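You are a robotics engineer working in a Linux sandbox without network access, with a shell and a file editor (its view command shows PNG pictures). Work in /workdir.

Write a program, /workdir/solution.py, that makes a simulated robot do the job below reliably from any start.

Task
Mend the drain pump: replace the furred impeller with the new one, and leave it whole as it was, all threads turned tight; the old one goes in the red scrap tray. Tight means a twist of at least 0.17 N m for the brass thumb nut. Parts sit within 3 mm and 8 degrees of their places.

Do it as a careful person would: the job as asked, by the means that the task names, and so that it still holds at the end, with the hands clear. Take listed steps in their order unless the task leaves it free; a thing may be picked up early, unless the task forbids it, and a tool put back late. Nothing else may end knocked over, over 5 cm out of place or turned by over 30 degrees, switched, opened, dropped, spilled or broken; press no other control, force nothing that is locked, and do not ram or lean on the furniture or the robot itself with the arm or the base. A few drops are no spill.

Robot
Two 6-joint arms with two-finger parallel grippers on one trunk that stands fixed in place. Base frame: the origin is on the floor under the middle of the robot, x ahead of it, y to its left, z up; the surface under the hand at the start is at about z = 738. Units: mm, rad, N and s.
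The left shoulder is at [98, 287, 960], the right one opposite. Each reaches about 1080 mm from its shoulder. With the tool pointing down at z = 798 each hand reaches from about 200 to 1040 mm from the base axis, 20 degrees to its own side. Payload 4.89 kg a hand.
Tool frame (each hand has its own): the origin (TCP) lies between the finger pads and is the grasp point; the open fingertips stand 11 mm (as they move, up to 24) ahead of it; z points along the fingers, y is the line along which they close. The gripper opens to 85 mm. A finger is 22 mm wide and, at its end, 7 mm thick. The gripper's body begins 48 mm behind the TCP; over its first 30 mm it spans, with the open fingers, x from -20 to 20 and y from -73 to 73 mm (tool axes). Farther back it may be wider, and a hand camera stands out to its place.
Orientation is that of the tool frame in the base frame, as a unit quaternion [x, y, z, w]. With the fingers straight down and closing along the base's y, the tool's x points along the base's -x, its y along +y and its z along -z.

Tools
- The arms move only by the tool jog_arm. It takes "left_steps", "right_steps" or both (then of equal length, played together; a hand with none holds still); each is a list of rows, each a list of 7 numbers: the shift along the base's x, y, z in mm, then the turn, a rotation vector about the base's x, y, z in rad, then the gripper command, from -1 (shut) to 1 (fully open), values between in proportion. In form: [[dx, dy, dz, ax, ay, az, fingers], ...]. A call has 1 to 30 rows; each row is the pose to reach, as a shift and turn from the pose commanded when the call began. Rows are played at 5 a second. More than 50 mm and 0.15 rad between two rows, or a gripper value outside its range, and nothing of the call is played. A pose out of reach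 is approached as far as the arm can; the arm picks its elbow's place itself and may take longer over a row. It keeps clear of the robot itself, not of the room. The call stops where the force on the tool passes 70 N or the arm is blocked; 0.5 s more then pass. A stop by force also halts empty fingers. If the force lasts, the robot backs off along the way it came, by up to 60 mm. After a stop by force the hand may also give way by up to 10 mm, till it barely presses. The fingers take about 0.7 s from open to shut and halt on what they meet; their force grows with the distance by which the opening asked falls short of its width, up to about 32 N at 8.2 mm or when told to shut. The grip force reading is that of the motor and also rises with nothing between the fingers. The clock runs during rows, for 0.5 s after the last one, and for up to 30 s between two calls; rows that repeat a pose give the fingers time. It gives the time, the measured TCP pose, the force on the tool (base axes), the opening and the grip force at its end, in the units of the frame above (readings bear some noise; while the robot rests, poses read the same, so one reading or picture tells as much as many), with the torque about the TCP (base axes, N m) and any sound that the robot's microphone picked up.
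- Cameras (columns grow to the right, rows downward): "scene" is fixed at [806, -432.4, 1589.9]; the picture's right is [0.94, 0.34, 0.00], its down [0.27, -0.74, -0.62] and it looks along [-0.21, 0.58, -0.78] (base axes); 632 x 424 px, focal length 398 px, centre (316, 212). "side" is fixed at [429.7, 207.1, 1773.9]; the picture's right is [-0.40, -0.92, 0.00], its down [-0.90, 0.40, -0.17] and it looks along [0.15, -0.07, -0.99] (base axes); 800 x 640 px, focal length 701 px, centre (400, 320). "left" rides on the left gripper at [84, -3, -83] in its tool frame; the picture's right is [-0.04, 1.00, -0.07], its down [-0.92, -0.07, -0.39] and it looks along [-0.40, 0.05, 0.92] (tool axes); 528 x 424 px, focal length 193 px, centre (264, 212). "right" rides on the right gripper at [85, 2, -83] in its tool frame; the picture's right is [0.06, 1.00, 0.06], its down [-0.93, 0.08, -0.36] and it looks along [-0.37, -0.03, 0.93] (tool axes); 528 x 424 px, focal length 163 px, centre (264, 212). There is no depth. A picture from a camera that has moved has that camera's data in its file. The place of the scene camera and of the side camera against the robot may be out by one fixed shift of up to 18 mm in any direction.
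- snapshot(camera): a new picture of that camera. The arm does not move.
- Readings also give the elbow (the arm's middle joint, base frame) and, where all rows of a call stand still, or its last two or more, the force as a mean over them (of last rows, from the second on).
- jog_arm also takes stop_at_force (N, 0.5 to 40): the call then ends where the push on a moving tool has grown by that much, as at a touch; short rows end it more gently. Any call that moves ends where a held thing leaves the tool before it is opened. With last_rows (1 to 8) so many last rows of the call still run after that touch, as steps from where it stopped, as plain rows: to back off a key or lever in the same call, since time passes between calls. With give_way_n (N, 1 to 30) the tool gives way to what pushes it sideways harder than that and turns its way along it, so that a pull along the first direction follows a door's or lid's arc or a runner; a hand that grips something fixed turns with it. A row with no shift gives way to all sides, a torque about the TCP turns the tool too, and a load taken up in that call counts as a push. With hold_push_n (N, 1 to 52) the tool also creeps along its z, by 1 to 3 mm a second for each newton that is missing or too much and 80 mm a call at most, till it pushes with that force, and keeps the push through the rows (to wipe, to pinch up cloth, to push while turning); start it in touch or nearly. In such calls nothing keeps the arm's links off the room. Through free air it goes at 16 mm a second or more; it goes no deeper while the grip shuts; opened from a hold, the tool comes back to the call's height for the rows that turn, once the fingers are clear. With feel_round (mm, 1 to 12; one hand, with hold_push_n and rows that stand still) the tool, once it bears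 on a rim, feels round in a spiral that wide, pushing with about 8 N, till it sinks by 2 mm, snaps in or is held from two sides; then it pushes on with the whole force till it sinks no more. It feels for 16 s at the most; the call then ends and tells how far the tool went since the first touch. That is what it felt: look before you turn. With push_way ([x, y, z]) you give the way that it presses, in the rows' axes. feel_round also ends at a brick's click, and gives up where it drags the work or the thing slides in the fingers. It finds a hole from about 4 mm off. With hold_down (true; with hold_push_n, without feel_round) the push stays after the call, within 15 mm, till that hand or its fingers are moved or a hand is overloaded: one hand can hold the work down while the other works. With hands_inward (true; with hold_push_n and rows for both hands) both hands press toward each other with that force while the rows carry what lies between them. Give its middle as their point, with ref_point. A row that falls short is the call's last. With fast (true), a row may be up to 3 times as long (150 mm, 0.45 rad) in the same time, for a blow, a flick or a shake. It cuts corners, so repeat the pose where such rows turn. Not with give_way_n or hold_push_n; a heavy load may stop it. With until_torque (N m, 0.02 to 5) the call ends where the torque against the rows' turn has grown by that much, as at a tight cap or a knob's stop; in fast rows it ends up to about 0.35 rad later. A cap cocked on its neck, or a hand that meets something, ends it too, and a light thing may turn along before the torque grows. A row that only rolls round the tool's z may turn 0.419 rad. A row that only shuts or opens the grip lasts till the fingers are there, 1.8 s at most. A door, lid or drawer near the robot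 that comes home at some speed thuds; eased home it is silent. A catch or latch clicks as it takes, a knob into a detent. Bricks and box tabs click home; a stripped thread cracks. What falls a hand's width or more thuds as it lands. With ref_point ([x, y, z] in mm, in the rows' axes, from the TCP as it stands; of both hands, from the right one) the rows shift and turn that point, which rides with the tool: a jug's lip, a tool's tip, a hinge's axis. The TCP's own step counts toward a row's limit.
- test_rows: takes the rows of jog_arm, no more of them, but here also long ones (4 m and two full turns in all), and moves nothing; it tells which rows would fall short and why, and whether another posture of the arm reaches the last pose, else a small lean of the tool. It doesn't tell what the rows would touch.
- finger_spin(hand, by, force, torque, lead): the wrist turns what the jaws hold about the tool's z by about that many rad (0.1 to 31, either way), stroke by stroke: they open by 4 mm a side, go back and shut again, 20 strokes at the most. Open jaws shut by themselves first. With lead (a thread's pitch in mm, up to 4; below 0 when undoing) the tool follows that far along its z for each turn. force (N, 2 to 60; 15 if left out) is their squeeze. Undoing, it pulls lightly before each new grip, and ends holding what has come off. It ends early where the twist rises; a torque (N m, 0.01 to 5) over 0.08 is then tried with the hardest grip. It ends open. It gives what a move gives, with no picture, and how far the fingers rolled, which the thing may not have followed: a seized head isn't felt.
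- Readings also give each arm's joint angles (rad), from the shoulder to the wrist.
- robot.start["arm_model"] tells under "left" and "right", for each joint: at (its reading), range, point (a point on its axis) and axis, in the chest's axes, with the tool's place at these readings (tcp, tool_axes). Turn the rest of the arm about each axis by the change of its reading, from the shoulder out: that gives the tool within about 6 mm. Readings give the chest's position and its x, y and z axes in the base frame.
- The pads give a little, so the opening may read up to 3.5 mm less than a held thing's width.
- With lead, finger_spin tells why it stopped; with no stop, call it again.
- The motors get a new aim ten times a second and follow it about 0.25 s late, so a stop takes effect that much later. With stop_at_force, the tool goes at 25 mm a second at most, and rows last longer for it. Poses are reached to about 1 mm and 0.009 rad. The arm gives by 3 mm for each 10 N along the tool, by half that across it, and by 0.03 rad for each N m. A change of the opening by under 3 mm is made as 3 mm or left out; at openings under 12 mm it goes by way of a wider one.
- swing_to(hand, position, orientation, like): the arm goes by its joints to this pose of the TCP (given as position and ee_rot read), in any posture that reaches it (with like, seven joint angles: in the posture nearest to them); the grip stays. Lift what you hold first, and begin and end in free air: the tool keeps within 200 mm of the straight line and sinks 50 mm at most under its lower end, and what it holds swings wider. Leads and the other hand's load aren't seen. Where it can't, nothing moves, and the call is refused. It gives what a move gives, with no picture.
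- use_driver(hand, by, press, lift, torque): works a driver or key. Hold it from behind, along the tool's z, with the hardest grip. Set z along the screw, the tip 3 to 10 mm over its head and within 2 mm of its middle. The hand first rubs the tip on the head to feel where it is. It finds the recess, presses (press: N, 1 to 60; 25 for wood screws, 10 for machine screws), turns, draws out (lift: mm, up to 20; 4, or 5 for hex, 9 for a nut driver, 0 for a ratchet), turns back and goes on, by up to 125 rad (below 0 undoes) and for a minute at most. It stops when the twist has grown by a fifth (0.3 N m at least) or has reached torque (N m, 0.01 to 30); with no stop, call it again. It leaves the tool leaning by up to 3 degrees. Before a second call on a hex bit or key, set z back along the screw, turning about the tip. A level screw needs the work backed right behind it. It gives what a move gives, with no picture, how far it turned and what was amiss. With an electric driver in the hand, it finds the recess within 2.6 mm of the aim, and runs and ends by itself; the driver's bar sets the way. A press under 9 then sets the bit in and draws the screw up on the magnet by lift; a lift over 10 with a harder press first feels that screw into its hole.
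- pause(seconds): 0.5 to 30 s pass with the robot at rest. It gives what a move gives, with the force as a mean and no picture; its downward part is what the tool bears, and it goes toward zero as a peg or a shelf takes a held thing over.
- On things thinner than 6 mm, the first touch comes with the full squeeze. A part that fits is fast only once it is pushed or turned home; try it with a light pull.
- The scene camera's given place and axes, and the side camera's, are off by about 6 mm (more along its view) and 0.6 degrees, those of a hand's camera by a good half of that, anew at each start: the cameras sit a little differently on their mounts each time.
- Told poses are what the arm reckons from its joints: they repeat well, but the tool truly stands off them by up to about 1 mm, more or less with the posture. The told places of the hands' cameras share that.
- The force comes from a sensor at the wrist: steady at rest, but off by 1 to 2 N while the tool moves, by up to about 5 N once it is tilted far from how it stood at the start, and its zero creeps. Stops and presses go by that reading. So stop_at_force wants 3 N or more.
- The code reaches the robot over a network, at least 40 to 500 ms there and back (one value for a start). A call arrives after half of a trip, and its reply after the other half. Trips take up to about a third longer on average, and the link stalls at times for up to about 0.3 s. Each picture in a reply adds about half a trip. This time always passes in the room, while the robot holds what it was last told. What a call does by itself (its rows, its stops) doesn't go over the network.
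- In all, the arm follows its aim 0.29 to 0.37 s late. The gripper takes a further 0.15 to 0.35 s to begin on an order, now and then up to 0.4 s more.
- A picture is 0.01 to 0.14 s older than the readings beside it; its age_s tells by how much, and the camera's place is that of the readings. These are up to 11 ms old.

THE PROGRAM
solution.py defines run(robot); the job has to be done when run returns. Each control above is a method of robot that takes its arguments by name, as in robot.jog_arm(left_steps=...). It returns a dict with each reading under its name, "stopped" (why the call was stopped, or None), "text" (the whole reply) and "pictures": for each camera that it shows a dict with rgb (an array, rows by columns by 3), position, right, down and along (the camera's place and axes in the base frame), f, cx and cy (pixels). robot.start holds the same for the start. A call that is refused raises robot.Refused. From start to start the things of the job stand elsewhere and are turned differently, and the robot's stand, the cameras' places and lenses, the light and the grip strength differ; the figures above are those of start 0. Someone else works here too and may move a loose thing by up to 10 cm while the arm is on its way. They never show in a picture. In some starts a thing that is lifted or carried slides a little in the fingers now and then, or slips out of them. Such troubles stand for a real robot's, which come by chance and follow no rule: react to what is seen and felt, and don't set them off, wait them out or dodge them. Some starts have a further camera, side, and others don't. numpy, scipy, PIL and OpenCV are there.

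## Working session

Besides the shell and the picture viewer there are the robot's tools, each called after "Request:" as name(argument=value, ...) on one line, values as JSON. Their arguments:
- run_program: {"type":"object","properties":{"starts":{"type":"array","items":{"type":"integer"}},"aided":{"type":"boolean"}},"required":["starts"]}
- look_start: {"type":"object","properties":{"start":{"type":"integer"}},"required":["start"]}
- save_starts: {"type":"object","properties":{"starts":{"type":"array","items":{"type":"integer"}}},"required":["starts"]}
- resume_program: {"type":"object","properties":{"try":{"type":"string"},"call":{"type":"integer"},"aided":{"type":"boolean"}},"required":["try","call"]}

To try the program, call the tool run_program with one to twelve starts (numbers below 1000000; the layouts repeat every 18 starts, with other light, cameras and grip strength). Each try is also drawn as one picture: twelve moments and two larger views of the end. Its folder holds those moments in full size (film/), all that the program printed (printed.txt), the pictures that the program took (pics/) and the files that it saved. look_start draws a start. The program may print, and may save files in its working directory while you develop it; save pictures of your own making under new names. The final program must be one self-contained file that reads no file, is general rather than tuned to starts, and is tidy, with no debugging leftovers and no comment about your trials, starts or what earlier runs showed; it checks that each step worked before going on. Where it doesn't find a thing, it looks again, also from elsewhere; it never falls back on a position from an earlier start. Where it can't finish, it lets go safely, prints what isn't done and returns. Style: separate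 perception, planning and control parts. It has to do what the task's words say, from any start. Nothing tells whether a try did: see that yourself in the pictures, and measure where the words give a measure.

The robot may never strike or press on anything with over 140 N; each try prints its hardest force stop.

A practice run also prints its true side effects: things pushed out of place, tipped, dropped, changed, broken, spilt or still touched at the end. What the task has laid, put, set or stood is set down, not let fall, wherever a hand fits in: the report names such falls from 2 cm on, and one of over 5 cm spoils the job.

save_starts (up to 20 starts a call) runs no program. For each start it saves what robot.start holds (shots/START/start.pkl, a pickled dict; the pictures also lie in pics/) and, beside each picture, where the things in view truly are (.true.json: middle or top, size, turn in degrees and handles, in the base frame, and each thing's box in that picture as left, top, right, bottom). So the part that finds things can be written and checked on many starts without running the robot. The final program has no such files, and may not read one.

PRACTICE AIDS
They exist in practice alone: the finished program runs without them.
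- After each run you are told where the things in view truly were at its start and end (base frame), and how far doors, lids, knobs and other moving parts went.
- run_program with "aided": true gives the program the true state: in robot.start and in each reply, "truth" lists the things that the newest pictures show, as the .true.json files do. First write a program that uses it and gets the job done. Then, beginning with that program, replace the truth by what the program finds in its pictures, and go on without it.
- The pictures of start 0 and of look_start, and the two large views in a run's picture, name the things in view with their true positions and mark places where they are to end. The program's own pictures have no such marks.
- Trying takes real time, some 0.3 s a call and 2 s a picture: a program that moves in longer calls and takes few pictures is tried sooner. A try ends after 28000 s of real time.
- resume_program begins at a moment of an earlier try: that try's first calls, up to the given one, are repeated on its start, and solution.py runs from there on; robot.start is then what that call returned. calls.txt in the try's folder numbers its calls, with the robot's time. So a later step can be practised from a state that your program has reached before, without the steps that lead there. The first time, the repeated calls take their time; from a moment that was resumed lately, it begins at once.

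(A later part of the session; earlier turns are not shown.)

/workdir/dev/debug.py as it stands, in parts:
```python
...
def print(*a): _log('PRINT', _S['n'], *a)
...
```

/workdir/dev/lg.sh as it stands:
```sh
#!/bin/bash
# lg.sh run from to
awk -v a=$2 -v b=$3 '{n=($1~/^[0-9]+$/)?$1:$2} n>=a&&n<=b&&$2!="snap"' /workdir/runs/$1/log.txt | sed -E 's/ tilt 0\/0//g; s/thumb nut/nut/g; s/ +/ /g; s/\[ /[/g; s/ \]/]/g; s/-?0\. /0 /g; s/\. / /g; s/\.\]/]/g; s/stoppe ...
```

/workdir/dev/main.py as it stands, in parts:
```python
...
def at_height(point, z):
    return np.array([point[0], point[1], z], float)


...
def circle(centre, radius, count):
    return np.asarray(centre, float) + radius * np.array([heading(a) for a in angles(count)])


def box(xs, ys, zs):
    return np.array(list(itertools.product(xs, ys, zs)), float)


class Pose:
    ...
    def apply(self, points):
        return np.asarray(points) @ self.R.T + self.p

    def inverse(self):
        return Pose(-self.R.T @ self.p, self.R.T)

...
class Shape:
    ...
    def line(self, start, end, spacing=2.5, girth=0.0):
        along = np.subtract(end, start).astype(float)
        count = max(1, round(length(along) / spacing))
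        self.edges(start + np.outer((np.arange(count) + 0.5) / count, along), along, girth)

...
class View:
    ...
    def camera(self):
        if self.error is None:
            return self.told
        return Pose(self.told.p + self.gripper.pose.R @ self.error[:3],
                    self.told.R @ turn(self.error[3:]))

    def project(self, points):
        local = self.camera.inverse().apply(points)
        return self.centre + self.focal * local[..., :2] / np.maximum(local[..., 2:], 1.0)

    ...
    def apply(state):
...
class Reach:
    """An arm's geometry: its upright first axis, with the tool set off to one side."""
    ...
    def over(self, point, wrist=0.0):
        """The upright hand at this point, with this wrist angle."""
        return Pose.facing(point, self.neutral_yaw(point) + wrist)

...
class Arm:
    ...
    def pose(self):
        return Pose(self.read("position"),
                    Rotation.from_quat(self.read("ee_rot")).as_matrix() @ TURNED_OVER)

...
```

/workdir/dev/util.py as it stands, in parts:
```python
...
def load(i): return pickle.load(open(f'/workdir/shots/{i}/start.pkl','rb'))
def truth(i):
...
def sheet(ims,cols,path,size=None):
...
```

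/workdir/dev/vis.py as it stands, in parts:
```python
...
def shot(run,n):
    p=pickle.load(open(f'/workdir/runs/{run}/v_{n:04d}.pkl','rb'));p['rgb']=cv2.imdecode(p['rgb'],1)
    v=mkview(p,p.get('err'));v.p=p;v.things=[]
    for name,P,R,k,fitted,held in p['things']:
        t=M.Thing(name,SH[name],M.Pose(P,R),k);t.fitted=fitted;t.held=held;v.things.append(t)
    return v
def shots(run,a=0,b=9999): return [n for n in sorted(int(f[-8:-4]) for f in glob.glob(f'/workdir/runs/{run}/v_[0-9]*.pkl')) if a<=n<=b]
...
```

Request:
run_program(starts=[9,10,16,7,3,5,8,11], aided=true)

```text
start 9: the program ran to its end; ended at 1769 s after 898 calls; force stops 0; side effects: none; picture: runs/019_start9/film.png
truly, at the start (base frame, mm): pump motor middle [769.0, 114.0, 813.0], turned -111.0 degrees; pump housing middle [770.0, 114.0, 852.0], turned -111.0 degrees; new impeller middle [620.0, -5.0, 766.0], turned -145.0 degrees; brass thumb nut middle [814.0, 97.0, 866.0], turned -170.0 degrees; brass thumb nut middle [762.0, 161.0, 865.0], turned -111.0 degrees; brass thumb nut middle [733.0, 84.0, 866.0], turned -12.0 degrees; furred impeller middle [769.0, 114.0, 841.0], turned -111.0 degrees; drain scrap top [818.0, -132.0, 762.0], turned -86.0 degrees; red scrap tray middle [818.0, -132.0, 771.0], turned -86.0 degrees
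truly, at the end (base frame, mm): pump motor middle [770.0, 115.0, 813.0], turned -110.0 degrees; pump housing middle [770.0, 114.0, 852.0], turned -110.0 degrees; new impeller middle [770.0, 115.0, 841.0], turned -20.0 degrees; brass thumb nut middle [815.0, 98.0, 865.0], turned -86.0 degrees; brass thumb nut middle [763.0, 162.0, 865.0], turned -40.0 degrees; brass thumb nut middle [734.0, 85.0, 865.0], turned 100.0 degrees; furred impeller middle [813.0, -126.0, 774.0], turned -14.0 degrees; drain scrap top [819.0, -131.0, 762.0], turned -86.0 degrees; yellow t-shirt middle [746.0, -616.0, 778.0], its own corners (two of the hem, then the upper outer ends) [[669.0, -632.0, 748.0], [739.0, -613.0, 747.0], [809.0, -706.0, 747.0], [681.0, -548.0, 747.0]], the middle of its top edge [832.0, -626.0, 751.0], 21% lying open
267 setback: the other hand did not meet the pump where it was seen
285 setback: the other hand did not meet the pump where it was seen
466 setback: the thumb nut has slid in the fingers
898 done: new impeller fitted, pump closed and tight, old impeller in the tray

start 10: the program ran to its end; ended at 1475 s after 771 calls; force stops 0; side effects: none; picture: runs/019_start10/film.png
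truly, at the start (base frame, mm): pump motor middle [650.0, 99.0, 812.0], turned -65.0 degrees; pump housing middle [650.0, 99.0, 849.0], turned -65.0 degrees; new impeller middle [600.0, -109.0, 770.0], turned -60.0 degrees; brass thumb nut middle [692.0, 119.0, 862.0], turned -65.0 degrees; brass thumb nut middle [612.0, 126.0, 862.0], turned 47.0 degrees; brass thumb nut middle [646.0, 53.0, 862.0], turned -65.0 degrees; furred impeller middle [650.0, 99.0, 838.0], turned -65.0 degrees; drain scrap top [593.0, -233.0, 761.0], turned 45.0 degrees; red scrap tray middle [593.0, -233.0, 770.0], turned 45.0 degrees; drain pump work board middle [644.0, 85.0, 751.0], turned -89.0 degrees
truly, at the end (base frame, mm): pump motor middle [651.0, 100.0, 812.0], turned -65.0 degrees; pump housing middle [651.0, 100.0, 849.0], turned -64.0 degrees; new impeller middle [651.0, 100.0, 838.0], turned -48.0 degrees; brass thumb nut middle [693.0, 120.0, 862.0], turned -72.0 degrees; brass thumb nut middle [647.0, 54.0, 862.0], turned 109.0 degrees; brass thumb nut middle [613.0, 127.0, 862.0], turned 53.0 degrees; furred impeller middle [587.0, -228.0, 774.0], turned 1.0 degrees; drain scrap top [593.0, -233.0, 761.0], turned 45.0 degrees; yellow t-shirt middle [522.0, -578.0, 777.0], its own corners (two of the hem, then the upper outer ends) [[443.0, -583.0, 747.0], [515.0, -574.0, 747.0], [573.0, -675.0, 747.0], [466.0, -502.0, 747.0]], the middle of its top edge [606.0, -599.0, 750.0], 21% lying open; red scrap tray middle [593.0, -233.0, 770.0], turned 45.0 degrees
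241 setback: the other hand did not meet the pump where it was seen
407 setback: the thumb nut is no longer where it was seen
480 setback: the thumb nut has slid in the fingers
771 done: new impeller fitted, pump closed and tight, old impeller in the tray

start 16: the program ran to its end; ended at 1133 s after 567 calls; force stops 0; side effects: none; picture: runs/019_start16/film.png
truly, at the start (base frame, mm): pump motor middle [820.0, 144.0, 805.0], turned -49.0 degrees; pump housing middle [820.0, 144.0, 843.0], turned -49.0 degrees; new impeller middle [642.0, 137.0, 762.0], turned 105.0 degrees; brass thumb nut middle [855.0, 175.0, 856.0], turned 103.0 degrees; brass thumb nut middle [775.0, 159.0, 856.0], turned -27.0 degrees; brass thumb nut middle [829.0, 98.0, 857.0], turned 171.0 degrees; furred impeller middle [820.0, 144.0, 831.0], turned -49.0 degrees; drain scrap top [697.0, -166.0, 754.0], turned -18.0 degrees; red scrap tray middle [697.0, -166.0, 763.0], turned -18.0 degrees; yellow t-shirt middle [519.0, -527.0, 770.0], its own corners (two of the hem, then the upper outer ends) [[440.0, -514.0, 740.0], [513.0, -522.0, 739.0], [545.0, -634.0, 739.0], [482.0, -440.0, 739.0]], the middle of its top edge [595.0, -567.0, 743.0], 21% lying open; drain pump work board middle [795.0, 113.0, 744.0], turned -102.0 degrees
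truly, at the end (base frame, mm): pump motor middle [821.0, 152.0, 805.0], turned -44.0 degrees; pump housing middle [822.0, 152.0, 843.0], turned -44.0 degrees; new impeller middle [821.0, 152.0, 831.0], turned 137.0 degrees; brass thumb nut middle [854.0, 186.0, 858.0], turned -36.0 degrees; brass thumb nut middle [776.0, 163.0, 859.0], turned 123.0 degrees; brass thumb nut middle [834.0, 107.0, 859.0], turned 21.0 degrees; furred impeller middle [694.0, -154.0, 766.0], turned 7.0 degrees; drain scrap top [698.0, -166.0, 754.0], turned -18.0 degrees; yellow t-shirt middle [519.0, -527.0, 770.0], its own corners (two of the hem, then the upper outer ends) [[440.0, -514.0, 740.0], [513.0, -522.0, 739.0], [545.0, -634.0, 739.0], [482.0, -440.0, 739.0]], the middle of its top edge [595.0, -567.0, 743.0], 21% lying open
236 setback: the other hand did not meet the pump where it was seen
469 setback: the thumb nut is no longer where it was seen
492 setback: the thumb nut is no longer where it was seen
515 setback: the thumb nut is no longer where it was seen
538 setback: the thumb nut is no longer where it was seen
561 setback: the thumb nut is no longer where it was seen
567 not done: screw down thumb nut 1; screw down thumb nut 2; screw down thumb nut 3; tighten the thumb nuts; put the pump b

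start 7: the program ran to its end; ended at 170 s after 74 calls; force stops 0; side effects: none; picture: runs/019_start7/film.png
truly, at the start (base frame, mm): pump motor middle [702.0, 347.0, 808.0], turned -54.0 degrees; pump housing middle [702.0, 347.0, 847.0], turned -54.0 degrees; new impeller middle [578.0, 230.0, 765.0], turned 42.0 degrees; brass thumb nut middle [740.0, 375.0, 861.0], turned -127.0 degrees; brass thumb nut middle [658.0, 366.0, 861.0], turned 115.0 degrees; brass thumb nut middle [707.0, 300.0, 862.0], turned 158.0 degrees; furred impeller middle [702.0, 347.0, 836.0], turned -54.0 degrees; drain scrap top [688.0, -85.0, 757.0], turned 141.0 degrees; red scrap tray middle [688.0, -85.0, 766.0], turned 141.0 degrees
truly, at the end (base frame, mm): pump motor middle [702.0, 347.0, 808.0], turned -54.0 degrees; pump housing middle [702.0, 347.0, 847.0], turned -54.0 degrees; new impeller middle [578.0, 230.0, 765.0], turned 42.0 degrees; brass thumb nut middle [740.0, 375.0, 861.0], turned -127.0 degrees; brass thumb nut middle [658.0, 366.0, 861.0], turned 115.0 degrees; brass thumb nut middle [707.0, 300.0, 862.0], turned 158.0 degrees; furred impeller middle [702.0, 347.0, 836.0], turned -54.0 degrees; drain scrap top [688.0, -85.0, 757.0], turned 141.0 degrees; yellow t-shirt middle [610.0, -435.0, 772.0], its own corners (two of the hem, then the upper outer ends) [[531.0, -441.0, 742.0], [603.0, -431.0, 742.0], [661.0, -532.0, 742.0], [554.0, -359.0, 742.0]], the middle of its top edge [694.0, -456.0, 746.0], 21% lying open; drain pump work board middle [712.0, 253.0, 747.0], turned -89.0 degrees; folded blue t-shirt middle [556.0, -722.0, 772.0], turned -88.0 degrees; folded white t-shirt middle [566.0, -717.0, 751.0], turned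 -90.0 degrees
39 setback: the left hand did not get where it was sent
47 setback: the left hand did not get where it was sent
55 setback: the left hand did not get where it was sent
63 setback: the left hand did not get where it was sent
71 setback: the left hand did not get where it was sent
74 not done: find the new impeller; bring the pump within reach; take off thumb nut 1; take off thumb nut 2; take off thumb

start 3: the program ran to its end; ended at 284 s after 159 calls; force stops 0; side effects: none; picture: runs/019_start3/film.png
truly, at the start (base frame, mm): pump motor middle [621.0, 129.0, 813.0], turned -111.0 degrees; pump housing middle [621.0, 129.0, 853.0], turned -111.0 degrees; new impeller middle [628.0, -12.0, 769.0], turned 112.0 degrees; brass thumb nut middle [666.0, 112.0, 866.0], turned -111.0 degrees; brass thumb nut middle [613.0, 177.0, 867.0], turned 20.0 degrees; brass thumb nut middle [583.0, 99.0, 868.0], turned 99.0 degrees; furred impeller middle [621.0, 129.0, 841.0], turned -111.0 degrees; drain scrap top [652.0, -152.0, 760.0], turned -48.0 degrees; drain pump work board middle [657.0, 173.0, 751.0], turned -85.0 degrees; red scrap tray middle [652.0, -152.0, 769.0], turned -48.0 degrees
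truly, at the end (base frame, mm): pump motor middle [621.0, 129.0, 813.0], turned -111.0 degrees; pump housing middle [621.0, 129.0, 853.0], turned -111.0 degrees; new impeller middle [628.0, -12.0, 769.0], turned 112.0 degrees; brass thumb nut middle [666.0, 112.0, 866.0], turned -111.0 degrees; brass thumb nut middle [613.0, 177.0, 867.0], turned 20.0 degrees; brass thumb nut middle [583.0, 99.0, 868.0], turned 99.0 degrees; furred impeller middle [621.0, 129.0, 841.0], turned -111.0 degrees; drain scrap top [652.0, -152.0, 760.0], turned -48.0 degrees; yellow t-shirt middle [572.0, -499.0, 777.0], its own corners (two of the hem, then the upper outer ends) [[493.0, -507.0, 746.0], [565.0, -495.0, 746.0], [626.0, -594.0, 746.0], [514.0, -425.0, 746.0]], the middle of its top edge [657.0, -517.0, 750.0], 21% lying open; drain pump work board middle [657.0, 173.0, 751.0], turned -85.0 degrees; red scrap tray middle [652.0, -152.0, 769.0], turned -48.0 degrees
55 setback: the left hand did not get where it was sent
80 setback: the left hand did not get where it was sent
105 setback: the left hand did not get where it was sent
130 setback: the left hand did not get where it was sent
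155 setback: the left hand did not get where it was sent
159 not done: find the new impeller; bring the pump within reach; take off thumb nut 1; take off thumb nut 2; take off thumb

start 5: the program ran to its end; ended at 1549 s after 774 calls; force stops 0; side effects: none; picture: runs/019_start5/film.png
truly, at the start (base frame, mm): pump motor middle [713.0, 88.0, 803.0], turned -85.0 degrees; pump housing middle [713.0, 88.0, 842.0], turned -85.0 degrees; new impeller middle [601.0, 82.0, 759.0], turned -56.0 degrees; brass thumb nut middle [761.0, 92.0, 856.0], turned 34.0 degrees; brass thumb nut middle [685.0, 127.0, 855.0], turned -85.0 degrees; brass thumb nut middle [693.0, 44.0, 856.0], turned -139.0 degrees; furred impeller middle [713.0, 88.0, 830.0], turned -85.0 degrees; drain scrap top [762.0, -94.0, 750.0], turned 154.0 degrees; red scrap tray middle [762.0, -94.0, 759.0], turned 154.0 degrees; drain pump work board middle [744.0, 97.0, 740.0], turned -77.0 degrees
truly, at the end (base frame, mm): pump motor middle [715.0, 88.0, 803.0], turned -85.0 degrees; pump housing middle [715.0, 88.0, 842.0], turned -85.0 degrees; new impeller middle [715.0, 88.0, 830.0], turned -86.0 degrees; brass thumb nut middle [763.0, 92.0, 860.0], turned 117.0 degrees; brass thumb nut middle [691.0, 275.0, 757.0], turned -1.0 degrees; brass thumb nut middle [687.0, 128.0, 860.0], turned -3.0 degrees; furred impeller middle [756.0, -90.0, 763.0], turned 17.0 degrees; drain scrap top [763.0, -94.0, 750.0], turned 154.0 degrees; yellow t-shirt middle [760.0, -567.0, 766.0], its own corners (two of the hem, then the upper outer ends) [[684.0, -589.0, 736.0], [753.0, -565.0, 736.0], [830.0, -653.0, 736.0], [690.0, -504.0, 736.0]], the middle of its top edge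 [847.0, -571.0, 739.0], 21% lying open
154 setback: the thumb nut slipped out of the fingers
241 setback: the thumb nut slipped out of the fingers
488 setback: the thumb nut has slid in the fingers
508 setback: the thumb nut slipped out of the fingers
538 setback: the thumb nut slipped out of the fingers
654 setback: the thumb nut has slid in the fingers
688 setback: the thumb nut is no longer where it was seen
716 setback: the thumb nut is no longer where it was seen
744 setback: the thumb nut is no longer where it was seen
768 setback: the thumb nut is no longer where it was seen
774 not done: start thumb nut 3; screw down thumb nut 1; screw down thumb nut 2; screw down thumb nut 3; tighten the thumb n

start 8: the program ran to its end; ended at 1674 s after 850 calls; force stops 0; side effects: none; picture: runs/019_start8/film.png
truly, at the start (base frame, mm): pump motor middle [751.0, 113.0, 803.0], turned -104.0 degrees; pump housing middle [751.0, 113.0, 842.0], turned -104.0 degrees; new impeller middle [751.0, -26.0, 759.0], turned -17.0 degrees; brass thumb nut middle [798.0, 101.0, 857.0], turned -111.0 degrees; brass thumb nut middle [738.0, 159.0, 857.0], turned -65.0 degrees; brass thumb nut middle [717.0, 78.0, 856.0], turned 180.0 degrees; furred impeller middle [751.0, 113.0, 831.0], turned -104.0 degrees; drain scrap top [795.0, -160.0, 751.0], turned -3.0 degrees; red scrap tray middle [795.0, -160.0, 760.0], turned -3.0 degrees; yellow t-shirt middle [768.0, -438.0, 767.0], its own corners (two of the hem, then the upper outer ends) [[691.0, -459.0, 737.0], [760.0, -436.0, 737.0], [836.0, -524.0, 736.0], [698.0, -375.0, 736.0]], the middle of its top edge [854.0, -442.0, 740.0], 21% lying open; drain pump work board middle [760.0, 159.0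, 741.0], turned -76.0 degrees
truly, at the end (base frame, mm): pump motor middle [752.0, 114.0, 803.0], turned -104.0 degrees; pump housing middle [753.0, 113.0, 842.0], turned -104.0 degrees; new impeller middle [752.0, 114.0, 831.0], turned -13.0 degrees; brass thumb nut middle [719.0, 79.0, 856.0], turned 25.0 degrees; brass thumb nut middle [799.0, 102.0, 856.0], turned -13.0 degrees; brass thumb nut middle [739.0, 160.0, 856.0], turned -60.0 degrees; furred impeller middle [789.0, -153.0, 763.0], turned -12.0 degrees; drain scrap top [796.0, -160.0, 751.0], turned -3.0 degrees; yellow t-shirt middle [768.0, -438.0, 767.0], its own corners (two of the hem, then the upper outer ends) [[691.0, -459.0, 737.0], [760.0, -436.0, 737.0], [836.0, -524.0, 736.0], [698.0, -375.0, 736.0]], the middle of its top edge [854.0, -442.0, 740.0], 21% lying open
230 setback: the other hand did not meet the pump where it was seen
248 setback: the other hand did not meet the pump where it was seen
430 setback: the thumb nut has slid in the fingers
850 done: new impeller fitted, pump closed and tight, old impeller in the tray

start 11: the program ran to its end; ended at 289 s after 159 calls; force stops 0; side effects: none; picture: runs/019_start11/film.png
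truly, at the start (base frame, mm): pump motor middle [722.0, 300.0, 816.0], turned -62.0 degrees; pump housing middle [722.0, 300.0, 857.0], turned -62.0 degrees; new impeller middle [575.0, 195.0, 771.0], turned 73.0 degrees; brass thumb nut middle [766.0, 323.0, 870.0], turned -61.0 degrees; brass thumb nut middle [679.0, 326.0, 872.0], turned -164.0 degrees; brass thumb nut middle [720.0, 250.0, 871.0], turned -58.0 degrees; furred impeller middle [722.0, 300.0, 845.0], turned -62.0 degrees; drain scrap top [691.0, -32.0, 762.0], turned 126.0 degrees; drain pump work board middle [706.0, 298.0, 752.0], turned -85.0 degrees; drain pump leaflet middle [981.0, 353.0, 879.0], turned -84.0 degrees; red scrap tray middle [691.0, -32.0, 771.0], turned 126.0 degrees
truly, at the end (base frame, mm): pump motor middle [722.0, 300.0, 816.0], turned -62.0 degrees; pump housing middle [722.0, 300.0, 857.0], turned -62.0 degrees; new impeller middle [575.0, 195.0, 771.0], turned 73.0 degrees; brass thumb nut middle [766.0, 323.0, 870.0], turned -61.0 degrees; brass thumb nut middle [679.0, 326.0, 872.0], turned -164.0 degrees; brass thumb nut middle [720.0, 250.0, 871.0], turned -58.0 degrees; furred impeller middle [722.0, 300.0, 845.0], turned -62.0 degrees; drain scrap top [691.0, -32.0, 762.0], turned 126.0 degrees; yellow t-shirt middle [652.0, -347.0, 778.0], its own corners (two of the hem, then the upper outer ends) [[574.0, -360.0, 748.0], [645.0, -344.0, 748.0], [712.0, -440.0, 748.0], [589.0, -276.0, 748.0]], the middle of its top edge [738.0, -360.0, 752.0], 21% lying open; folded blue t-shirt middle [625.0, -637.0, 778.0], turned -83.0 degrees; drain pump work board middle [706.0, 298.0, 752.0], turned -85.0 degrees; folded white t-shirt middle [635.0, -632.0, 757.0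], turned -85.0 degrees
56 setback: the new impeller can't be found
81 setback: the new impeller can't be found
106 setback: the new impeller can't be found
131 setback: the new impeller can't be found
156 setback: the new impeller can't be found
159 not done: find the new impeller; bring the pump within reach; take off thumb nut 1; take off thumb nut 2; take off thumb
```

```bash
cd /workdir/dev && python3 - <<'E'
from util import truth
import os
for s in sorted(int(x) for x in os.listdir('/workdir/shots')):
    t=truth(s).get('new impeller')
    if t: print(s,t[0]['tilt'],t[0]['foot_top_z'][1]-t[0]['foot_top_z'][0],end=' | ')
E
echo; for s in 7 3 11; do echo == $s; grep -E "SEE.*(find|calib)" ../runs/019_start$s/log.txt | head -6 | cut -c1-150; done; ./lg.sh 019_start7 34 39 200;  ./lg.sh 019_start3 52 55 200; cat vis.py
```

```text
0 0 24.0 | 1 0 26.0 | 2 0 24.0 | 3 0 26.0 | 4 28 50.0 | 5 0 25.0 | 6 0 26.0 | 7 0 24.0 | 8 0 25.0 | 9 32 49.0 | 10 0 25.0 | 11 0 26.0 | 12 0 25.0 | 13 0 26.0 | 14 0 26.0 | 15 0 25.0 | 16 0 24.0 | 17 0 25.0 | 18 0 24.0 | 22 28 50.0 | 24 0 26.0 | 27 32 49.0 | 34 0 24.0 | 36 0 24.0 | 40 28 50.0 | 42 0 26.0 | 45 32 49.0 | 52 0 24.0 | 58 28 50.0 | 60 0 26.0 | 63 32 49.0 | 78 0 26.0 | 96 0 26.0 | 114 0 26.0 | 1001 0 26.0 | 2002 28 50.0 | 30003 0 25.0 | 400004 0 25.0 | 
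== 7
SEE 13 calibrate 0.8s True 0.74 pump [701.9 347.3 750. ] err [-0.1  0.3 -3. ] yaw 0.0 tilt 0/0 | 0.78 housing [701.8 347.4 818.2] err [-0.2  0.4 -2.8]
SEE 33 find 0.9s True 0.92 scrap tray [689.9 -85.7 744.9] err [ 1.9 -0.7 -8.1] yaw -0.0 tilt 0/0
== 3
SEE 13 calibrate 0.7s True 0.70 pump [620.7 128.8 759. ] err [-0.3 -0.2  3. ] yaw -0.3 tilt 0/0 | 0.75 housing [620.8 128.9 828.7] err [-0.2 -0.1  2.7
SEE 33 find 0.6s True 0.94 scrap tray [ 651.6 -151.9  750.6] err [-0.4  0.1 -5.4] yaw 0.2 tilt 0/0
SEE 41 find 2.4s False - new impeller None
SEE 45 find 2.4s False - new impeller None
SEE 49 find 2.4s False - new impeller None
SEE 66 find 2.3s False - new impeller None
== 11
SEE 13 calibrate 0.8s True 0.76 pump [721.7 299.4 760.4] err [-0.3 -0.6  2.4] yaw 0.1 tilt 0/0 | 0.76 housing [722.5 299.7 832.2] err [ 0.5 -0.3  3.2]
SEE 33 find 0.3s True 0.95 scrap tray [690.1 -32.2 751.9] err [-0.9 -0.2 -6.1] yaw -0.1 tilt 0/0
SEE 41 find 2.4s False - new impeller None
SEE 49 find 2.3s False - new impeller None
SEE 66 find 2.2s False - new impeller None
SEE 74 find 2.3s False - new impeller None
 34 t78 l 9 [0 0 178.8 0 0 0 0.6] -> [689.3 -91.8 1089.7] w1.00 F [-0.1 -0.7 0] T 0.01 o 69.9 g 0.1 H0
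 35 t81 l 10 [-9.2 291.7 0 0 0 -0.6 1] -> [680.2 199.5 1090.3] w-0.00 F [-0.6 -1 -0.1] T -0.01 o 85.2 g 0.1 H-0
 38 t87 l 18 [-144.9 -530.1 -178.8 0 0 -1.7 0.6] -> [539.6 -314.8 916.5] w-0.96 F [0 -0.2 0.5] T 0.01 o 69.9 g 0.0 H0
 39 t88 l 2 [-4.5 -15.3 -5.3 0 0 -0.1 0.6] -> [538.9 -315.7 916.4] w-0.96 F [-0.4 -0.5 0.4] T 0.02 o 69.9 g 0.1 H0
PRINT 39 setback: the left hand did not get where it was sent
 54 t98 l 12 [-176.6 -290.6 -172.6 0 0 -1.4 0.6] -> [501.6 -309.2 954.9] w-0.79 F [3.1 3.3 1.6] T 0.12 o 70.5 g 0.0 H-2
 55 t99 l 4 [-38.2 -61.4 -37.5 0 0 -0.3 0.6] -> [501.7 -309.2 955] w-0.79 F [2.8 3.5 1.4] T 0.12 o 70.5 g 0.1 H-2
PRINT 55 setback: the left hand did not get where it was sent
import glob,sys
from util import *
def build():
    src=''.join(open(f).read() for f in sorted(glob.glob('/workdir/dev/src/*.py')))
    open('/workdir/dev/main.py','w').write(src)
build()
import main as M
np.set_printoptions(suppress=True,precision=2,linewidth=160)
def mkview(p,err):
    v=M.View(p,M.Thing('g',M.gripper_shape(float(p['opening'])),M.Pose(p['tp'],p['tR']@np.diag([-1.,1,-1]))),err) if 'tp' in p else M.View(p)
    v.rgb=p['rgb'];return v
def overlay(v,things,X,w,n=500,grip=False):
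    u=v.project(np.array(X,float));d=v.camera.inverse().apply(X)[2];k=n/(2*w*v.focal/d)
    A=np.array([[k,0,n/2-k*(u[0]-.5)],[0,k,n/2-k*(u[1]-.5)]]);im=cv2.warpAffine(v.rgb,A,(n,n),flags=cv2.INTER_CUBIC)
    if grip:
        g=np.stack(np.meshgrid(np.arange(0,n,6),np.arange(0,n,6)),-1).reshape(-1,2);px=(g-n/2)/k+u
        P=v.camera.apply(np.column_stack([(px-v.centre)/v.focal,np.ones(len(px))])*300)
        for q in g[v.gripper.hides(P,v.camera.p)]: im[q[1],q[0]]=(0,255,255)
    for t in things:
        _,P,N=v.edges_of(t,things)
        for q in (v.project(P)-u)*k+n/2: cv2.circle(im,(int(q[0]*16),int(q[1]*16)),18,(0,255,0),-1,cv2.LINE_AA,4)
    return im
def truepose(t,addyaw=0):
    return M.Pose([*t['centre'][:2],t['foot_top_z'][0]],M.turn(np.radians(t['yaw']+addyaw)*M.UP))
SH={'pump':M.MOTOR,'housing':M.HOUSING,'thumb nut':M.NUT,'furred impeller':M.OLD_IMPELLER,'new impeller':M.NEW_IMPELLER,'scrap tray':M.TRAY}
def shot(run,n):
    p=pickle.load(open(f'/workdir/runs/{run}/v_{n:04d}.pkl','rb'));p['rgb']=cv2.imdecode(p['rgb'],1)
    v=mkview(p,p.get('err'));v.p=p;v.things=[]
    for name,P,R,k,fitted,held in p['things']:
        t=M.Thing(name,SH[name],M.Pose(P,R),k);t.fitted=fitted;t.held=held;v.things.append(t)
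    return v
def shots(run,a=0,b=9999): return [n for n in sorted(int(f[-8:-4]) for f in glob.glob(f'/workdir/runs/{run}/v_[0-9]*.pkl')) if a<=n<=b]
def named(v,n): return [t for t in v.things if t.name==n]
```

```bash
cd /workdir/dev && python3 - <<'E'
from vis import *
ims=[]
for s in (7,3,11):
    run=f'019_start{s}'; ns=shots(run,34,38); v=shot(run,ns[0]); print(s,ns)
    t=[x for n in shots(run,0,38) for x in shot(run,n).p['truth'] if x['name']=='new impeller'][-1]; print(t)
    im=v.rgb.copy(); cv2.circle(im,tuple(v.project(np.array(t['centre'])).astype(int).tolist()),22,(0,255,0),1); ims.append(im)
    v2=shot(run,ns[1]); im=v2.rgb.copy(); cv2.circle(im,tuple(v2.project(np.array(t['centre'])).astype(int).tolist()),22,(0,255,0),1); ims.append(im)
sheet(ims,2,'a.png')
E
```

```text
7 [36, 37]
{'name': 'new impeller', 'centre': [578.0, 230.0, 765.0], 'size': [40.0, 40.0, 25.0], 'yaw': 42.0, 'tilt': 0, 'foot_top_z': [753.0, 777.0]}
3 [36, 37]
{'name': 'new impeller', 'centre': [628.0, -12.0, 769.0], 'size': [41.0, 41.0, 25.0], 'yaw': 112.0, 'tilt': 0, 'foot_top_z': [756.0, 782.0]}
11 [36, 37]
{'name': 'new impeller', 'centre': [575.0, 195.0, 771.0], 'size': [42.0, 42.0, 26.0], 'yaw': 73.0, 'tilt': 0, 'foot_top_z': [758.0, 784.0]}
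```

View /workdir/dev/a.png

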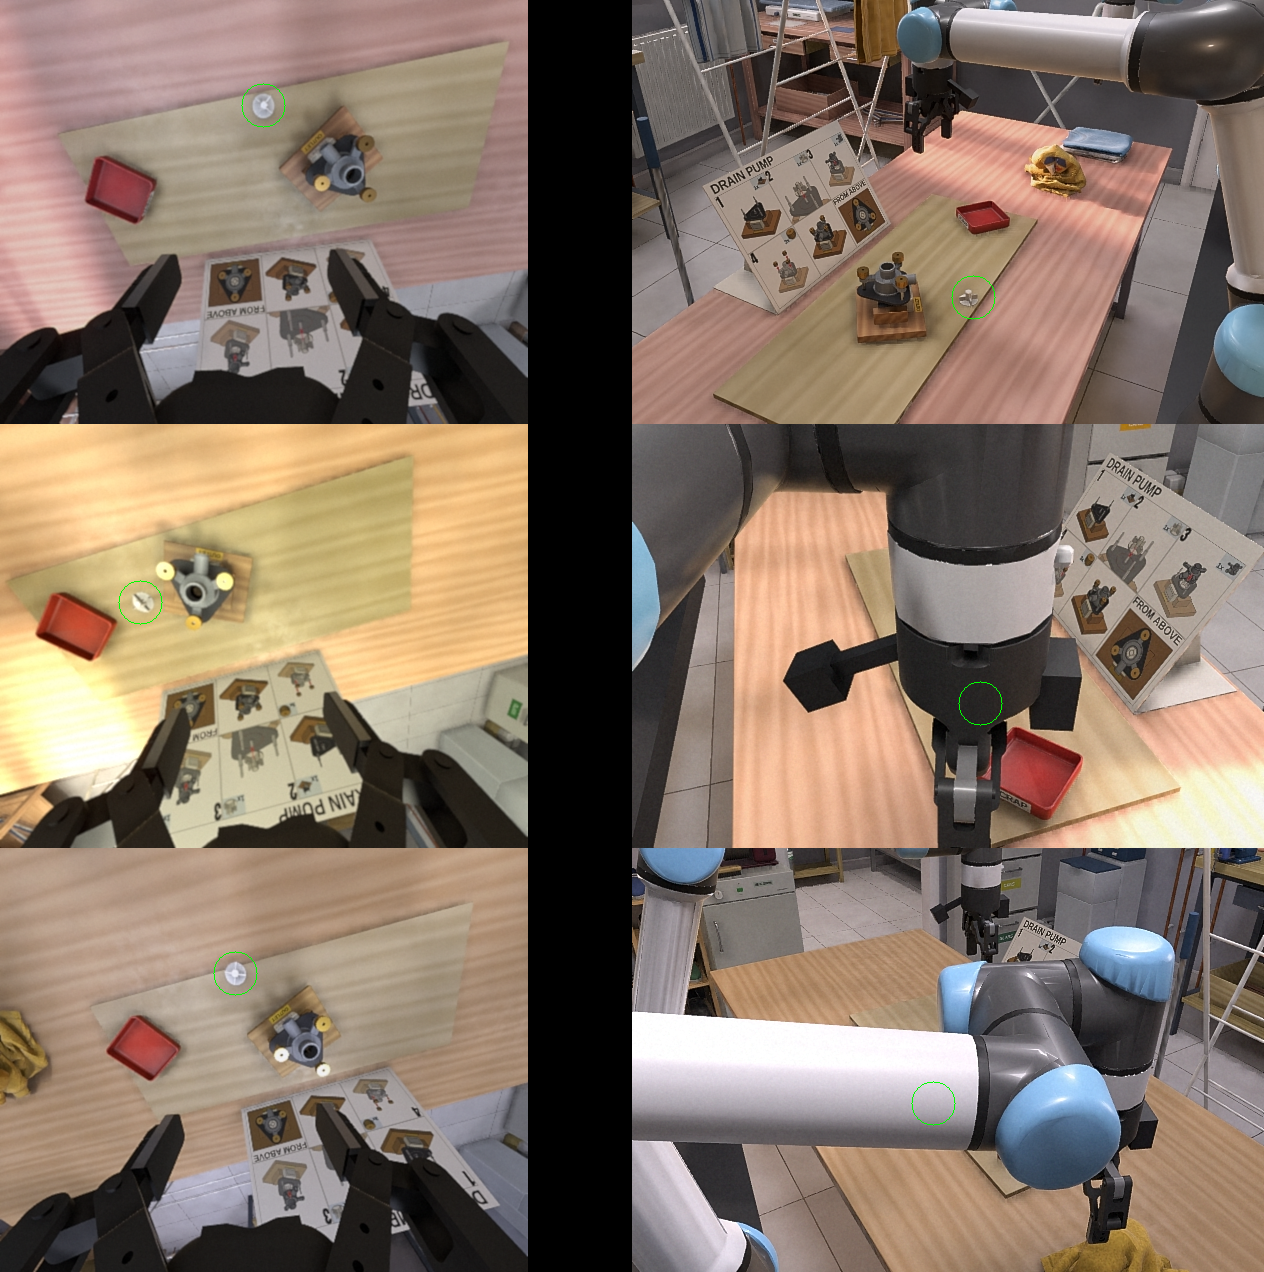

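```bash
cd /workdir/dev && ./lg.sh 019_start9 264 268 210; ./lg.sh 019_start9 300 316 150 | grep -v SEE; echo; ./lg.sh 019_start16 234 237 210;  ./lg.sh 019_start16 251 262 150| grep -v SEE; echo;  ./lg.sh 019_start10 239 241 210;  ./lg.sh 019_start8 229 230 210
```

```text
 264 t588 l 2 [0 0 0 0 0 0 -0.4] -> [769.3 115 865.4] w-2.07 F [0.1 0.2 -0.5] T 0.01 o 26.7 g 0.1 H0
 265 t590 l 1 [0 0 0 0 0 0 -1] -> [769.7 114.6 865.4] w-2.07 F [2.3 -1.7 -0.3] T 0.02 o 13.3 g 74.1 H0
 266 t595 r 21 [250.7 501.7 -204.1 0.2 -0.9 1.1 0.2] -> [740 81.1 875.6] w-0.31 F [1.4 -2.7 0.7] T 0.26 o 51.1 g 0.2 H-0
 267 t597 r 7 [15 16.8 -24.8 0 0 0 0.2] stop_at_force=8 -> [754.1 96 853.9] w-0.30 F [1.9 -3.2 -1.8] T 0.32 o 51.1 g 0.1 H0 STOP 7 the force on the tool changed by as much as was asked (hand on the other arm)
PRINT 267 setback: the other hand did not meet the pump where it was seen
 268 t599 l 1 [0 0 0 0 0 0 -0.5] -> [770 114.9 865.3] w-2.07 F [0.5 1.2 -0.2] T 0.01 o 23.2 g 0.1 H1
 300 t661 l 2 [0 0 0 0 0 0 -0.4] -> [768.9 114.3 866.4] w-2.06 F [0.4 0.3 -0.1] T 0.01 o 26.7 g 0.1 H0
 301 t662 l 1 [0 0 0 0 0 0 -1] -> [769 114.1 866.5] w-2.07 F [0.9 0.1 -0.3] T -0.01 o 13.3 g 73.8 H0
 302 t668 r 21 [250.3 501.6 -204.1 0.2 -0.9 1.1 0.2] -> [739.6 81.6 875.3] w-0.32 F [1.3 -1.7 0.9] T 0.18 o 51.1 g 0.0 H-0
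 303 t670 r 7 [15 16.8 -24.8 0 0 0 0.2] stop_at_force=8 -> [754.9 98.1 850.6] w-0.31 F [2 -1.8 1.3] T 0.25 o 51.1 g 0.0 H-0
 304 t672 r 10 [0 0 -14 0 0 0 0.2] stop_at_force=5 -> [755.2 98.1 847.5] w-0.30 F [1.2 -2 2.3] T 0.21 o 51.1 g 0.1 H0 STOP 6 the force on the tool cha
 305 t675 r 10 [0 0 0 0 0 0 0.2] hold_push_n=50 hold_down=1 -> [754.7 97.7 846.8] w-0.30 F [-3.3 -6.9 50.4] T 0.18 o 50.8 g 11.7 H-0
 306 t678 l 8 [0 0 5 0 0 0 -1] -> [769.7 114.8 866.2] w-2.08 F [6.9 0.5 -9.8] T 0.06 o 12.7 g 73.2 H50
 307 t680 l 8 [0 0 5 0 0 0 -1] -> [769.7 114.8 866.3] w-2.07 F [9.2 -0.3 -19.8] T 0.07 o 12.7 g 73.7 H51
 308 t683 l 8 [0 0 5 0 0 0 -1] -> [769.6 114.8 866.2] w-2.07 F [11.8 -1.1 -29.1] T 0.07 o 12.7 g 74.2 H51
 309 t686 l 8 [0 0 5 0 0 0 -1] -> [769.3 113.6 886.2] w-2.07 F [-0.2 -0.1 -0.5] T 0.02 o 12.7 g 73.9 H50 heard: pop
 310 t688 l 5 [0 0 15 0 0 0 -1] -> [769.5 114.3 901.4] w-2.07 F [0.6 0.7 -0.3] T 0.0 o 12.7 g 73.5 H50
 312 t691 r 10 [0 0 38.7 0 0 0 0.2] -> [754.9 98.3 856.7] w-0.31 F [2 -1.6 0.9] T 0.22 o 52.7 g 0.4 H-0 STOP 8 the held thing left the tool
 313 t692 r 4 [-45.1 -50.1 59.6 0 0 0 0.2] -> [709.5 48.2 915.8] w-0.35 F [2.2 -1.6 0.8] T 0.24 o 52.4 g 0.0 H0
 314 t697 r 20 [-219.9 -468.2 163.7 -0.2 0.9 -1.1 0.2] -> [489.9 -420.3 1079.9] w-0.00 F [0.3 0.1 0.4] T 0.01 o 52.4 g 0.0 H-0
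 315 t700 l 3 [0 0 29.3 0 0 0 -1] -> [769.6 114.5 930.6] w-2.07 F [0.1 0.3 -0.5] T -0.01 o 12.7 g 73.0 H1
 316 t702 l 8 [5.2 -215.4 0 0 0 0.8 -1] -> [774.8 -101.8 930.9] w-1.00 F [-0.4 0.6 -0.5] T 0.0 o 12.7 g 74.0 H0

 234 t480 l 1 [0 0 0 0 0 0 -1] -> [819.9 144 858.4] w-1.34 F [1.3 0 0.4] T 0.06 o 12.8 g 90.8 H-0
 235 t485 r 23 [332.1 519.8 -211 0.6 -0.8 1.8 0.2] -> [820.9 100 869.8] w-1.26 F [0.9 0.8 2.2] T 0.16 o 51.2 g 0.0 H0
 236 t488 r 7 [-1 22.5 -24.8 0 0 0 0.2] stop_at_force=8 -> [820.8 119 848] w-1.23 F [0.9 -0.8 1.3] T 0.13 o 51.2 g 0.0 H0 STOP 7 the force on the tool changed by as much as was asked (hand on the other arm)
PRINT 236 setback: the other hand did not meet the pump where it was seen
 237 t489 l 1 [0 0 0 0 0 0 -0.5] -> [819.9 144.3 858.4] w-1.34 F [-0.5 0.3 -0.3] T 0.02 o 22.4 g 0.0 H2
 251 t514 l 2 [0 0 0 0 0 0 -0.4] -> [819.1 144.6 858.8] w-1.34 F [-0.3 -0.2 0] T 0.02 o 25.6 g 0.0 H-0
 252 t515 l 1 [0 0 0 0 0 0 -1] -> [819.4 144.6 858.9] w-1.34 F [1.1 0.1 0.1] T 0.05 o 12.8 g 91.0 H-0
 253 t521 r 23 [332.1 519.8 -211 0.6 -0.8 1.8 0.2] -> [821.4 99 869.7] w-1.26 F [0.9 0.6 1.6] T 0.15 o 51.2 g 0.0 H0
 254 t523 r 7 [-1.1 22.5 -24.8 0 0 0 0.2] stop_at_force=8 -> [820.3 122.1 844.2] w-1.23 F [1.2 0 1] T 0.21 o 51.2 g 0.0 H0
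 255 t525 r 10 [0 0 -14 0 0 0 0.2] stop_at_force=5 -> [820.7 122.1 839] w-1.23 F [1.4 0.5 2.2] T 0.2 o 51.2 g 0.5 H-0 STOP 8 the force on the tool cha
 256 t528 r 10 [0 0 0 0 0 0 0.2] hold_push_n=50 hold_down=1 -> [820.8 121.6 838.5] w-1.23 F [-8.2 -0.5 50.3] T 0.22 o 51.2 g 10.5 H0
 257 t530 l 8 [0 0 5 0 0 0 -1] -> [819.3 144.5 858.9] w-1.34 F [6.4 -1 -9.4] T -0.03 o 12.8 g 91.0 H51
 258 t533 l 8 [0 0 5 0 0 0 -1] -> [818.9 144.2 870.1] w-1.34 F [1.3 0.9 0.9] T -0.02 o 12.8 g 90.6 H50 heard: pop
 259 t536 l 5 [0 0 15 0 0 0 -1] -> [819.9 145 883.4] w-1.34 F [-0.4 0.1 0.1] T 0.0 o 12.8 g 90.5 H51
 261 t539 r 10 [0 0 38.8 0 0 0 0.2] -> [820.3 121.6 850.3] w-1.22 F [1.7 1.1 1.1] T 0.23 o 50.0 g 0.1 H0
 262 t540 r 4 [2.9 -67.6 59.3 0 0 0 0.2] -> [823.3 54.6 908.9] w-1.34 F [1.4 1 1] T 0.2 o 50.0 g 0.0 H-0

 239 t505 l 1 [0 0 0 0 0 0 -1] -> [650.8 99.5 863.3] w-1.51 F [0.8 0.2 1.3] T -0.01 o 12.7 g 82.6 H-0
 240 t510 r 20 [150.2 476.7 -205.8 0.5 -0.8 1.5 0.2] -> [640 56.9 874.5] w-0.85 F [-2.4 -0.4 -1.3] T -0.2 o 50.4 g 0.0 H4
 241 t512 r 7 [5.4 21.9 -24.8 0 0 0 0.2] stop_at_force=8 -> [644.6 75.6 853.3] w-0.81 F [-1.7 -0.5 -1.7] T -0.13 o 50.4 g 0.2 H1 STOP 7 the force on the tool changed by as much as was asked (hand on the other a
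PRINT 241 setback: the other hand did not meet the pump where it was seen
 229 t508 r 21 [235.7 497.8 -213.6 0.3 -0.9 1.2 0.2] -> [725.4 78 866] w-0.41 F [2.6 -1.3 1.7] T 0.29 o 52.4 g 0.1 H0
 230 t510 r 7 [13.2 18.3 -24.8 0 0 0 0.2] stop_at_force=8 -> [736.1 93.4 845.7] w-0.40 F [2.5 -1.4 1] T 0.27 o 52.4 g 0.0 H0 STOP 7 the force on the tool changed by as much as was asked (hand on the other arm)
PRINT 230 setback: the other hand did not meet the pump where it was seen
```

```bash
cd /workdir/dev && python3 - <<'E'
from vis import *
import itertools
s0=load(0)
def reach(side):
    return M.Reach(s0["chest position"] + np.array(s0["arm_model"][side]["point"][0], float) @ np.array(s0["chest axes"]))
def draw(v,pose,w=130,n=520):
    X=pose.apply([0,0,90]);u=v.project(X);d=v.camera.inverse().apply(X)[2];k=n/(2*w*v.focal/d)
    A=np.array([[k,0,n/2-k*(u[0]-.5)],[0,k,n/2-k*(u[1]-.5)]]);im=cv2.warpAffine(v.rgb,A,(n,n),flags=cv2.INTER_CUBIC)
    im=(255*(im/255.)**.55).astype(np.uint8)
    P=lambda p:tuple(((v.project(pose.apply(p))-u)*k+n/2).astype(int).tolist())
    for B,c in ((M.box((40,68),(-17,17),(115,160)),(0,255,0)),(M.CAMERA_CORNERS,(255,255,0))):
        for a,b in itertools.combinations(B,2):
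            if (a!=b).sum()==1: cv2.line(im,P(a),P(b),c,1)
    for z in (100,160):
        C=M.circle(z*M.UP,42,24)
        for i in range(24): cv2.line(im,P(C[i-1]),P(C[i]),(0,255,255),1)
    cv2.circle(im,P([0,0,0]),3,(255,0,0),-1)
    return im
r=reach('right');l=reach('left')
rest=r.over(M.at_height(r.base+(430,0,0),1080))
ims=[draw(shot('019_start3',37),rest),draw(shot('019_start11',37),l.over(np.array([680,200,1090.])))]
sheet(ims,2,'a.png')
E
```

```text
(no output)
```

View /workdir/dev/a.png

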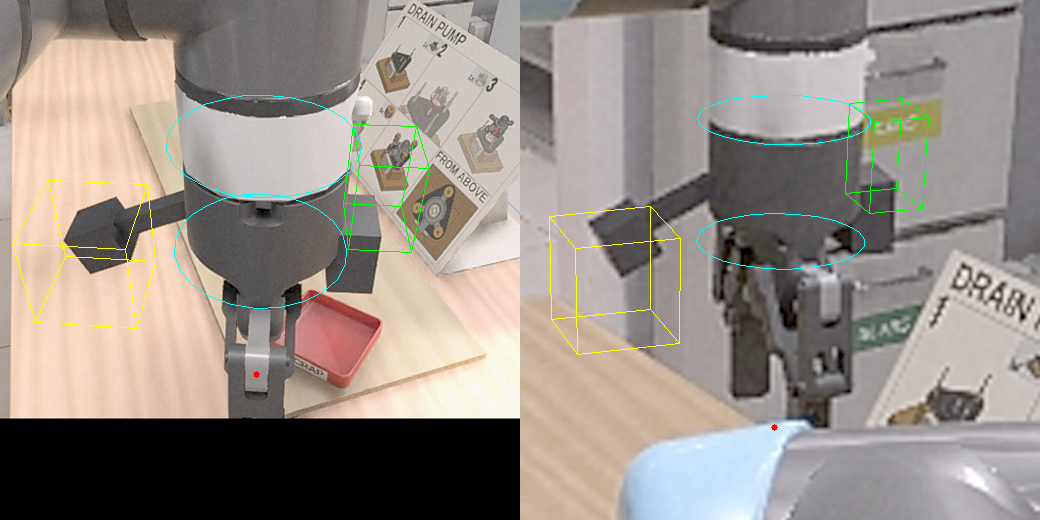

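```bash
cd /workdir/dev && for a in "9 458 466" "10 472 480" "8 422 430"; do set -- $a; ./lg.sh 019_start$1 $2 $3 260 | grep -E "see_held"; done; echo; ./lg.sh 019_start10 400 412 200 | grep SEE; echo; ./lg.sh 019_start16 436 470 330 | grep -E "SEE|STOP" | cut -c1-330; grep -h "confirm.*nut" ../runs/019_start{8,9,10,16}/log.txt | awk '{print $6}' | sort -n | head -24 | paste -sd' '
```

```text
SEE 459 see_held 0.0s believed nut [746.6 307 782.1] err [-0.4 0 -0.9] yaw 0.0 | seen 0.76 nut [746.2 307.1 782.3] err [-0.8 0.1 -0.8] yaw -0.0 tilt 1/0 inhand [-0.1 0.2 -32.9]
SEE 466 see_held 0.0s believed nut [814.1 97.5 880.2] err [0.1 -0.5 -0.8] yaw -0.0 | seen 0.66 nut [813.1 98 879.2] err [-0.9 0 -2] yaw -0.0 tilt 2/0 inhand [1.4 0.1 -34.1]
SEE 473 see_held 0.0s believed nut [695.9 288.9 782.4] err [-0.1 -0.1 -0.6] yaw -0.0 | seen 0.84 nut [696.5 288.9 782.4] err [0.5 -0.1 -0.7] yaw -0.0 tilt 1/0 inhand [1.1 0 -31.6]
SEE 480 see_held 0.0s believed nut [645.6 53.3 877.5] err [0.6 -0.7 -2.6] yaw 0.0 | seen 0.77 nut [644.2 54.7 877.6] err [-0.8 0.7 -2.6] yaw 0.0 tilt 2/0 inhand [2.4 -0.1 -31.5]
SEE 423 see_held 0.0s believed nut [725.5 361.4 771.2] err [-0.5 0.4 0.2] yaw 0.0 | seen 0.86 nut [726.2 361.4 771.4] err [0.2 0.4 0.2] yaw -0.0 tilt 2/0 inhand [0.6 -0.1 -32.6]
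SEE 430 see_held 0.0s believed nut [798 100.9 870.8] err [1 -0.1 -1.3] yaw 0.0 | seen 0.63 nut [796.7 101.7 869.6] err [-0.3 0.7 -2.7] yaw 0.0 tilt 3/0 inhand [1.4 0 -34]

SEE 401 find 0.8s True 0.85 nut [629.9 350 756.6] err [-0.1 0 -0.4] yaw -0.0
SEE 405 find 0.5s True 0.85 nut [629.5 349.8 756.5] err [-0.5 -0.2 -0.5] yaw 0.0
SEE 407 confirm 0.0s False 0.00 nut [629.5 349.8 756.5] err [-18.5 48.8 -0.5] yaw -0.0

SEE 437 confirm 0.0s True 0.88 nut [728.2 333.4 751.4] err [0.2 -0.6 1.4] yaw -0.0
SEE 443 see_held 0.0s believed nut [728.5 334 776.5] err [0.5 0 1.5] yaw -0.0 | seen 0.82 nut [728.5 334.1 776.3] err [0.5 0.1 1.3] yaw 0.0 inhand [-0.4 0.1 -32.5]
SEE 448 track_pump 0.4s True 0.65 pump [821 150.9 750.7] err [0 -1.1 0.7] yaw 0.2 | 0.65 housing [821.2 150.8 818.4] err [0.2 -0.2 1.3] yaw -0.0 | -0.05 nut [851.9 194.5 851.4] err [-2.1 9.5 1.4] yaw -0.0 | 0.80 nut [775.7 162.4 852] err [-0.3 -0.6 1] yaw -0.0
SEE 450 see_held 0.0s believed nut [834.1 106.1 873] err [0.1 -0.9 2] yaw 0.0 tilt 0/1 | seen 0.71 nut [833.7 106.5 872] err [-0.3 -0.5 0.8] yaw 0.0 tilt 1/1 inhand [0.2 -0.1 -33.3]
 452 t890 l 17 [0 0 -20 0 0 0 -1] stop_at_force=4 -> [834 106 885.4] w2.80 F [0.9 0.1 -0.1] T 0.01 o 22.8 g 90.1 H14 STOP 11 the force on the tool changed by as much as was asked
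SEE 463 track_pump 0.4s True 0.69 pump [821.2 150.9 750.7] err [0.2 -1.1 0.7] yaw 0.2 | 0.71 housing [821.4 150.8 818.3] err [-0.6 -0.2 1.2] yaw 0.1 | -0.03 nut [852 194.6 851.5] err [-2 9.6 1.4] yaw -0.0 | 0.78 nut [775.8 162.3 851.9] err [-0.2 -0.7 0.9] yaw 0.0 | 0.82 nut [834.1 106.3 851.8] err [0.1 -0.7 0.8] yaw 0.0
 465 t916 l 25 [0 0 -24 0 0 0 -1] stop_at_force=5 -> [852 194.4 891.8] w-0.00 F [-0.4 0.2 0.3] T 0.01 o 0.0 g 70.1 H14 STOP 18 the force on the tool changed by as much as was asked
SEE 469 confirm 0.0s False 0.06 nut [852 194.6 850.6] err [-2 9.6 0.6] yaw -0.0
-0.01 0.00 0.01 0.02 0.02 0.06 0.60 0.62 0.63 0.63 0.63 0.65 0.66 0.66 0.67 0.67 0.67 0.67 0.68 0.68 0.69 0.69 0.70 0.70
```

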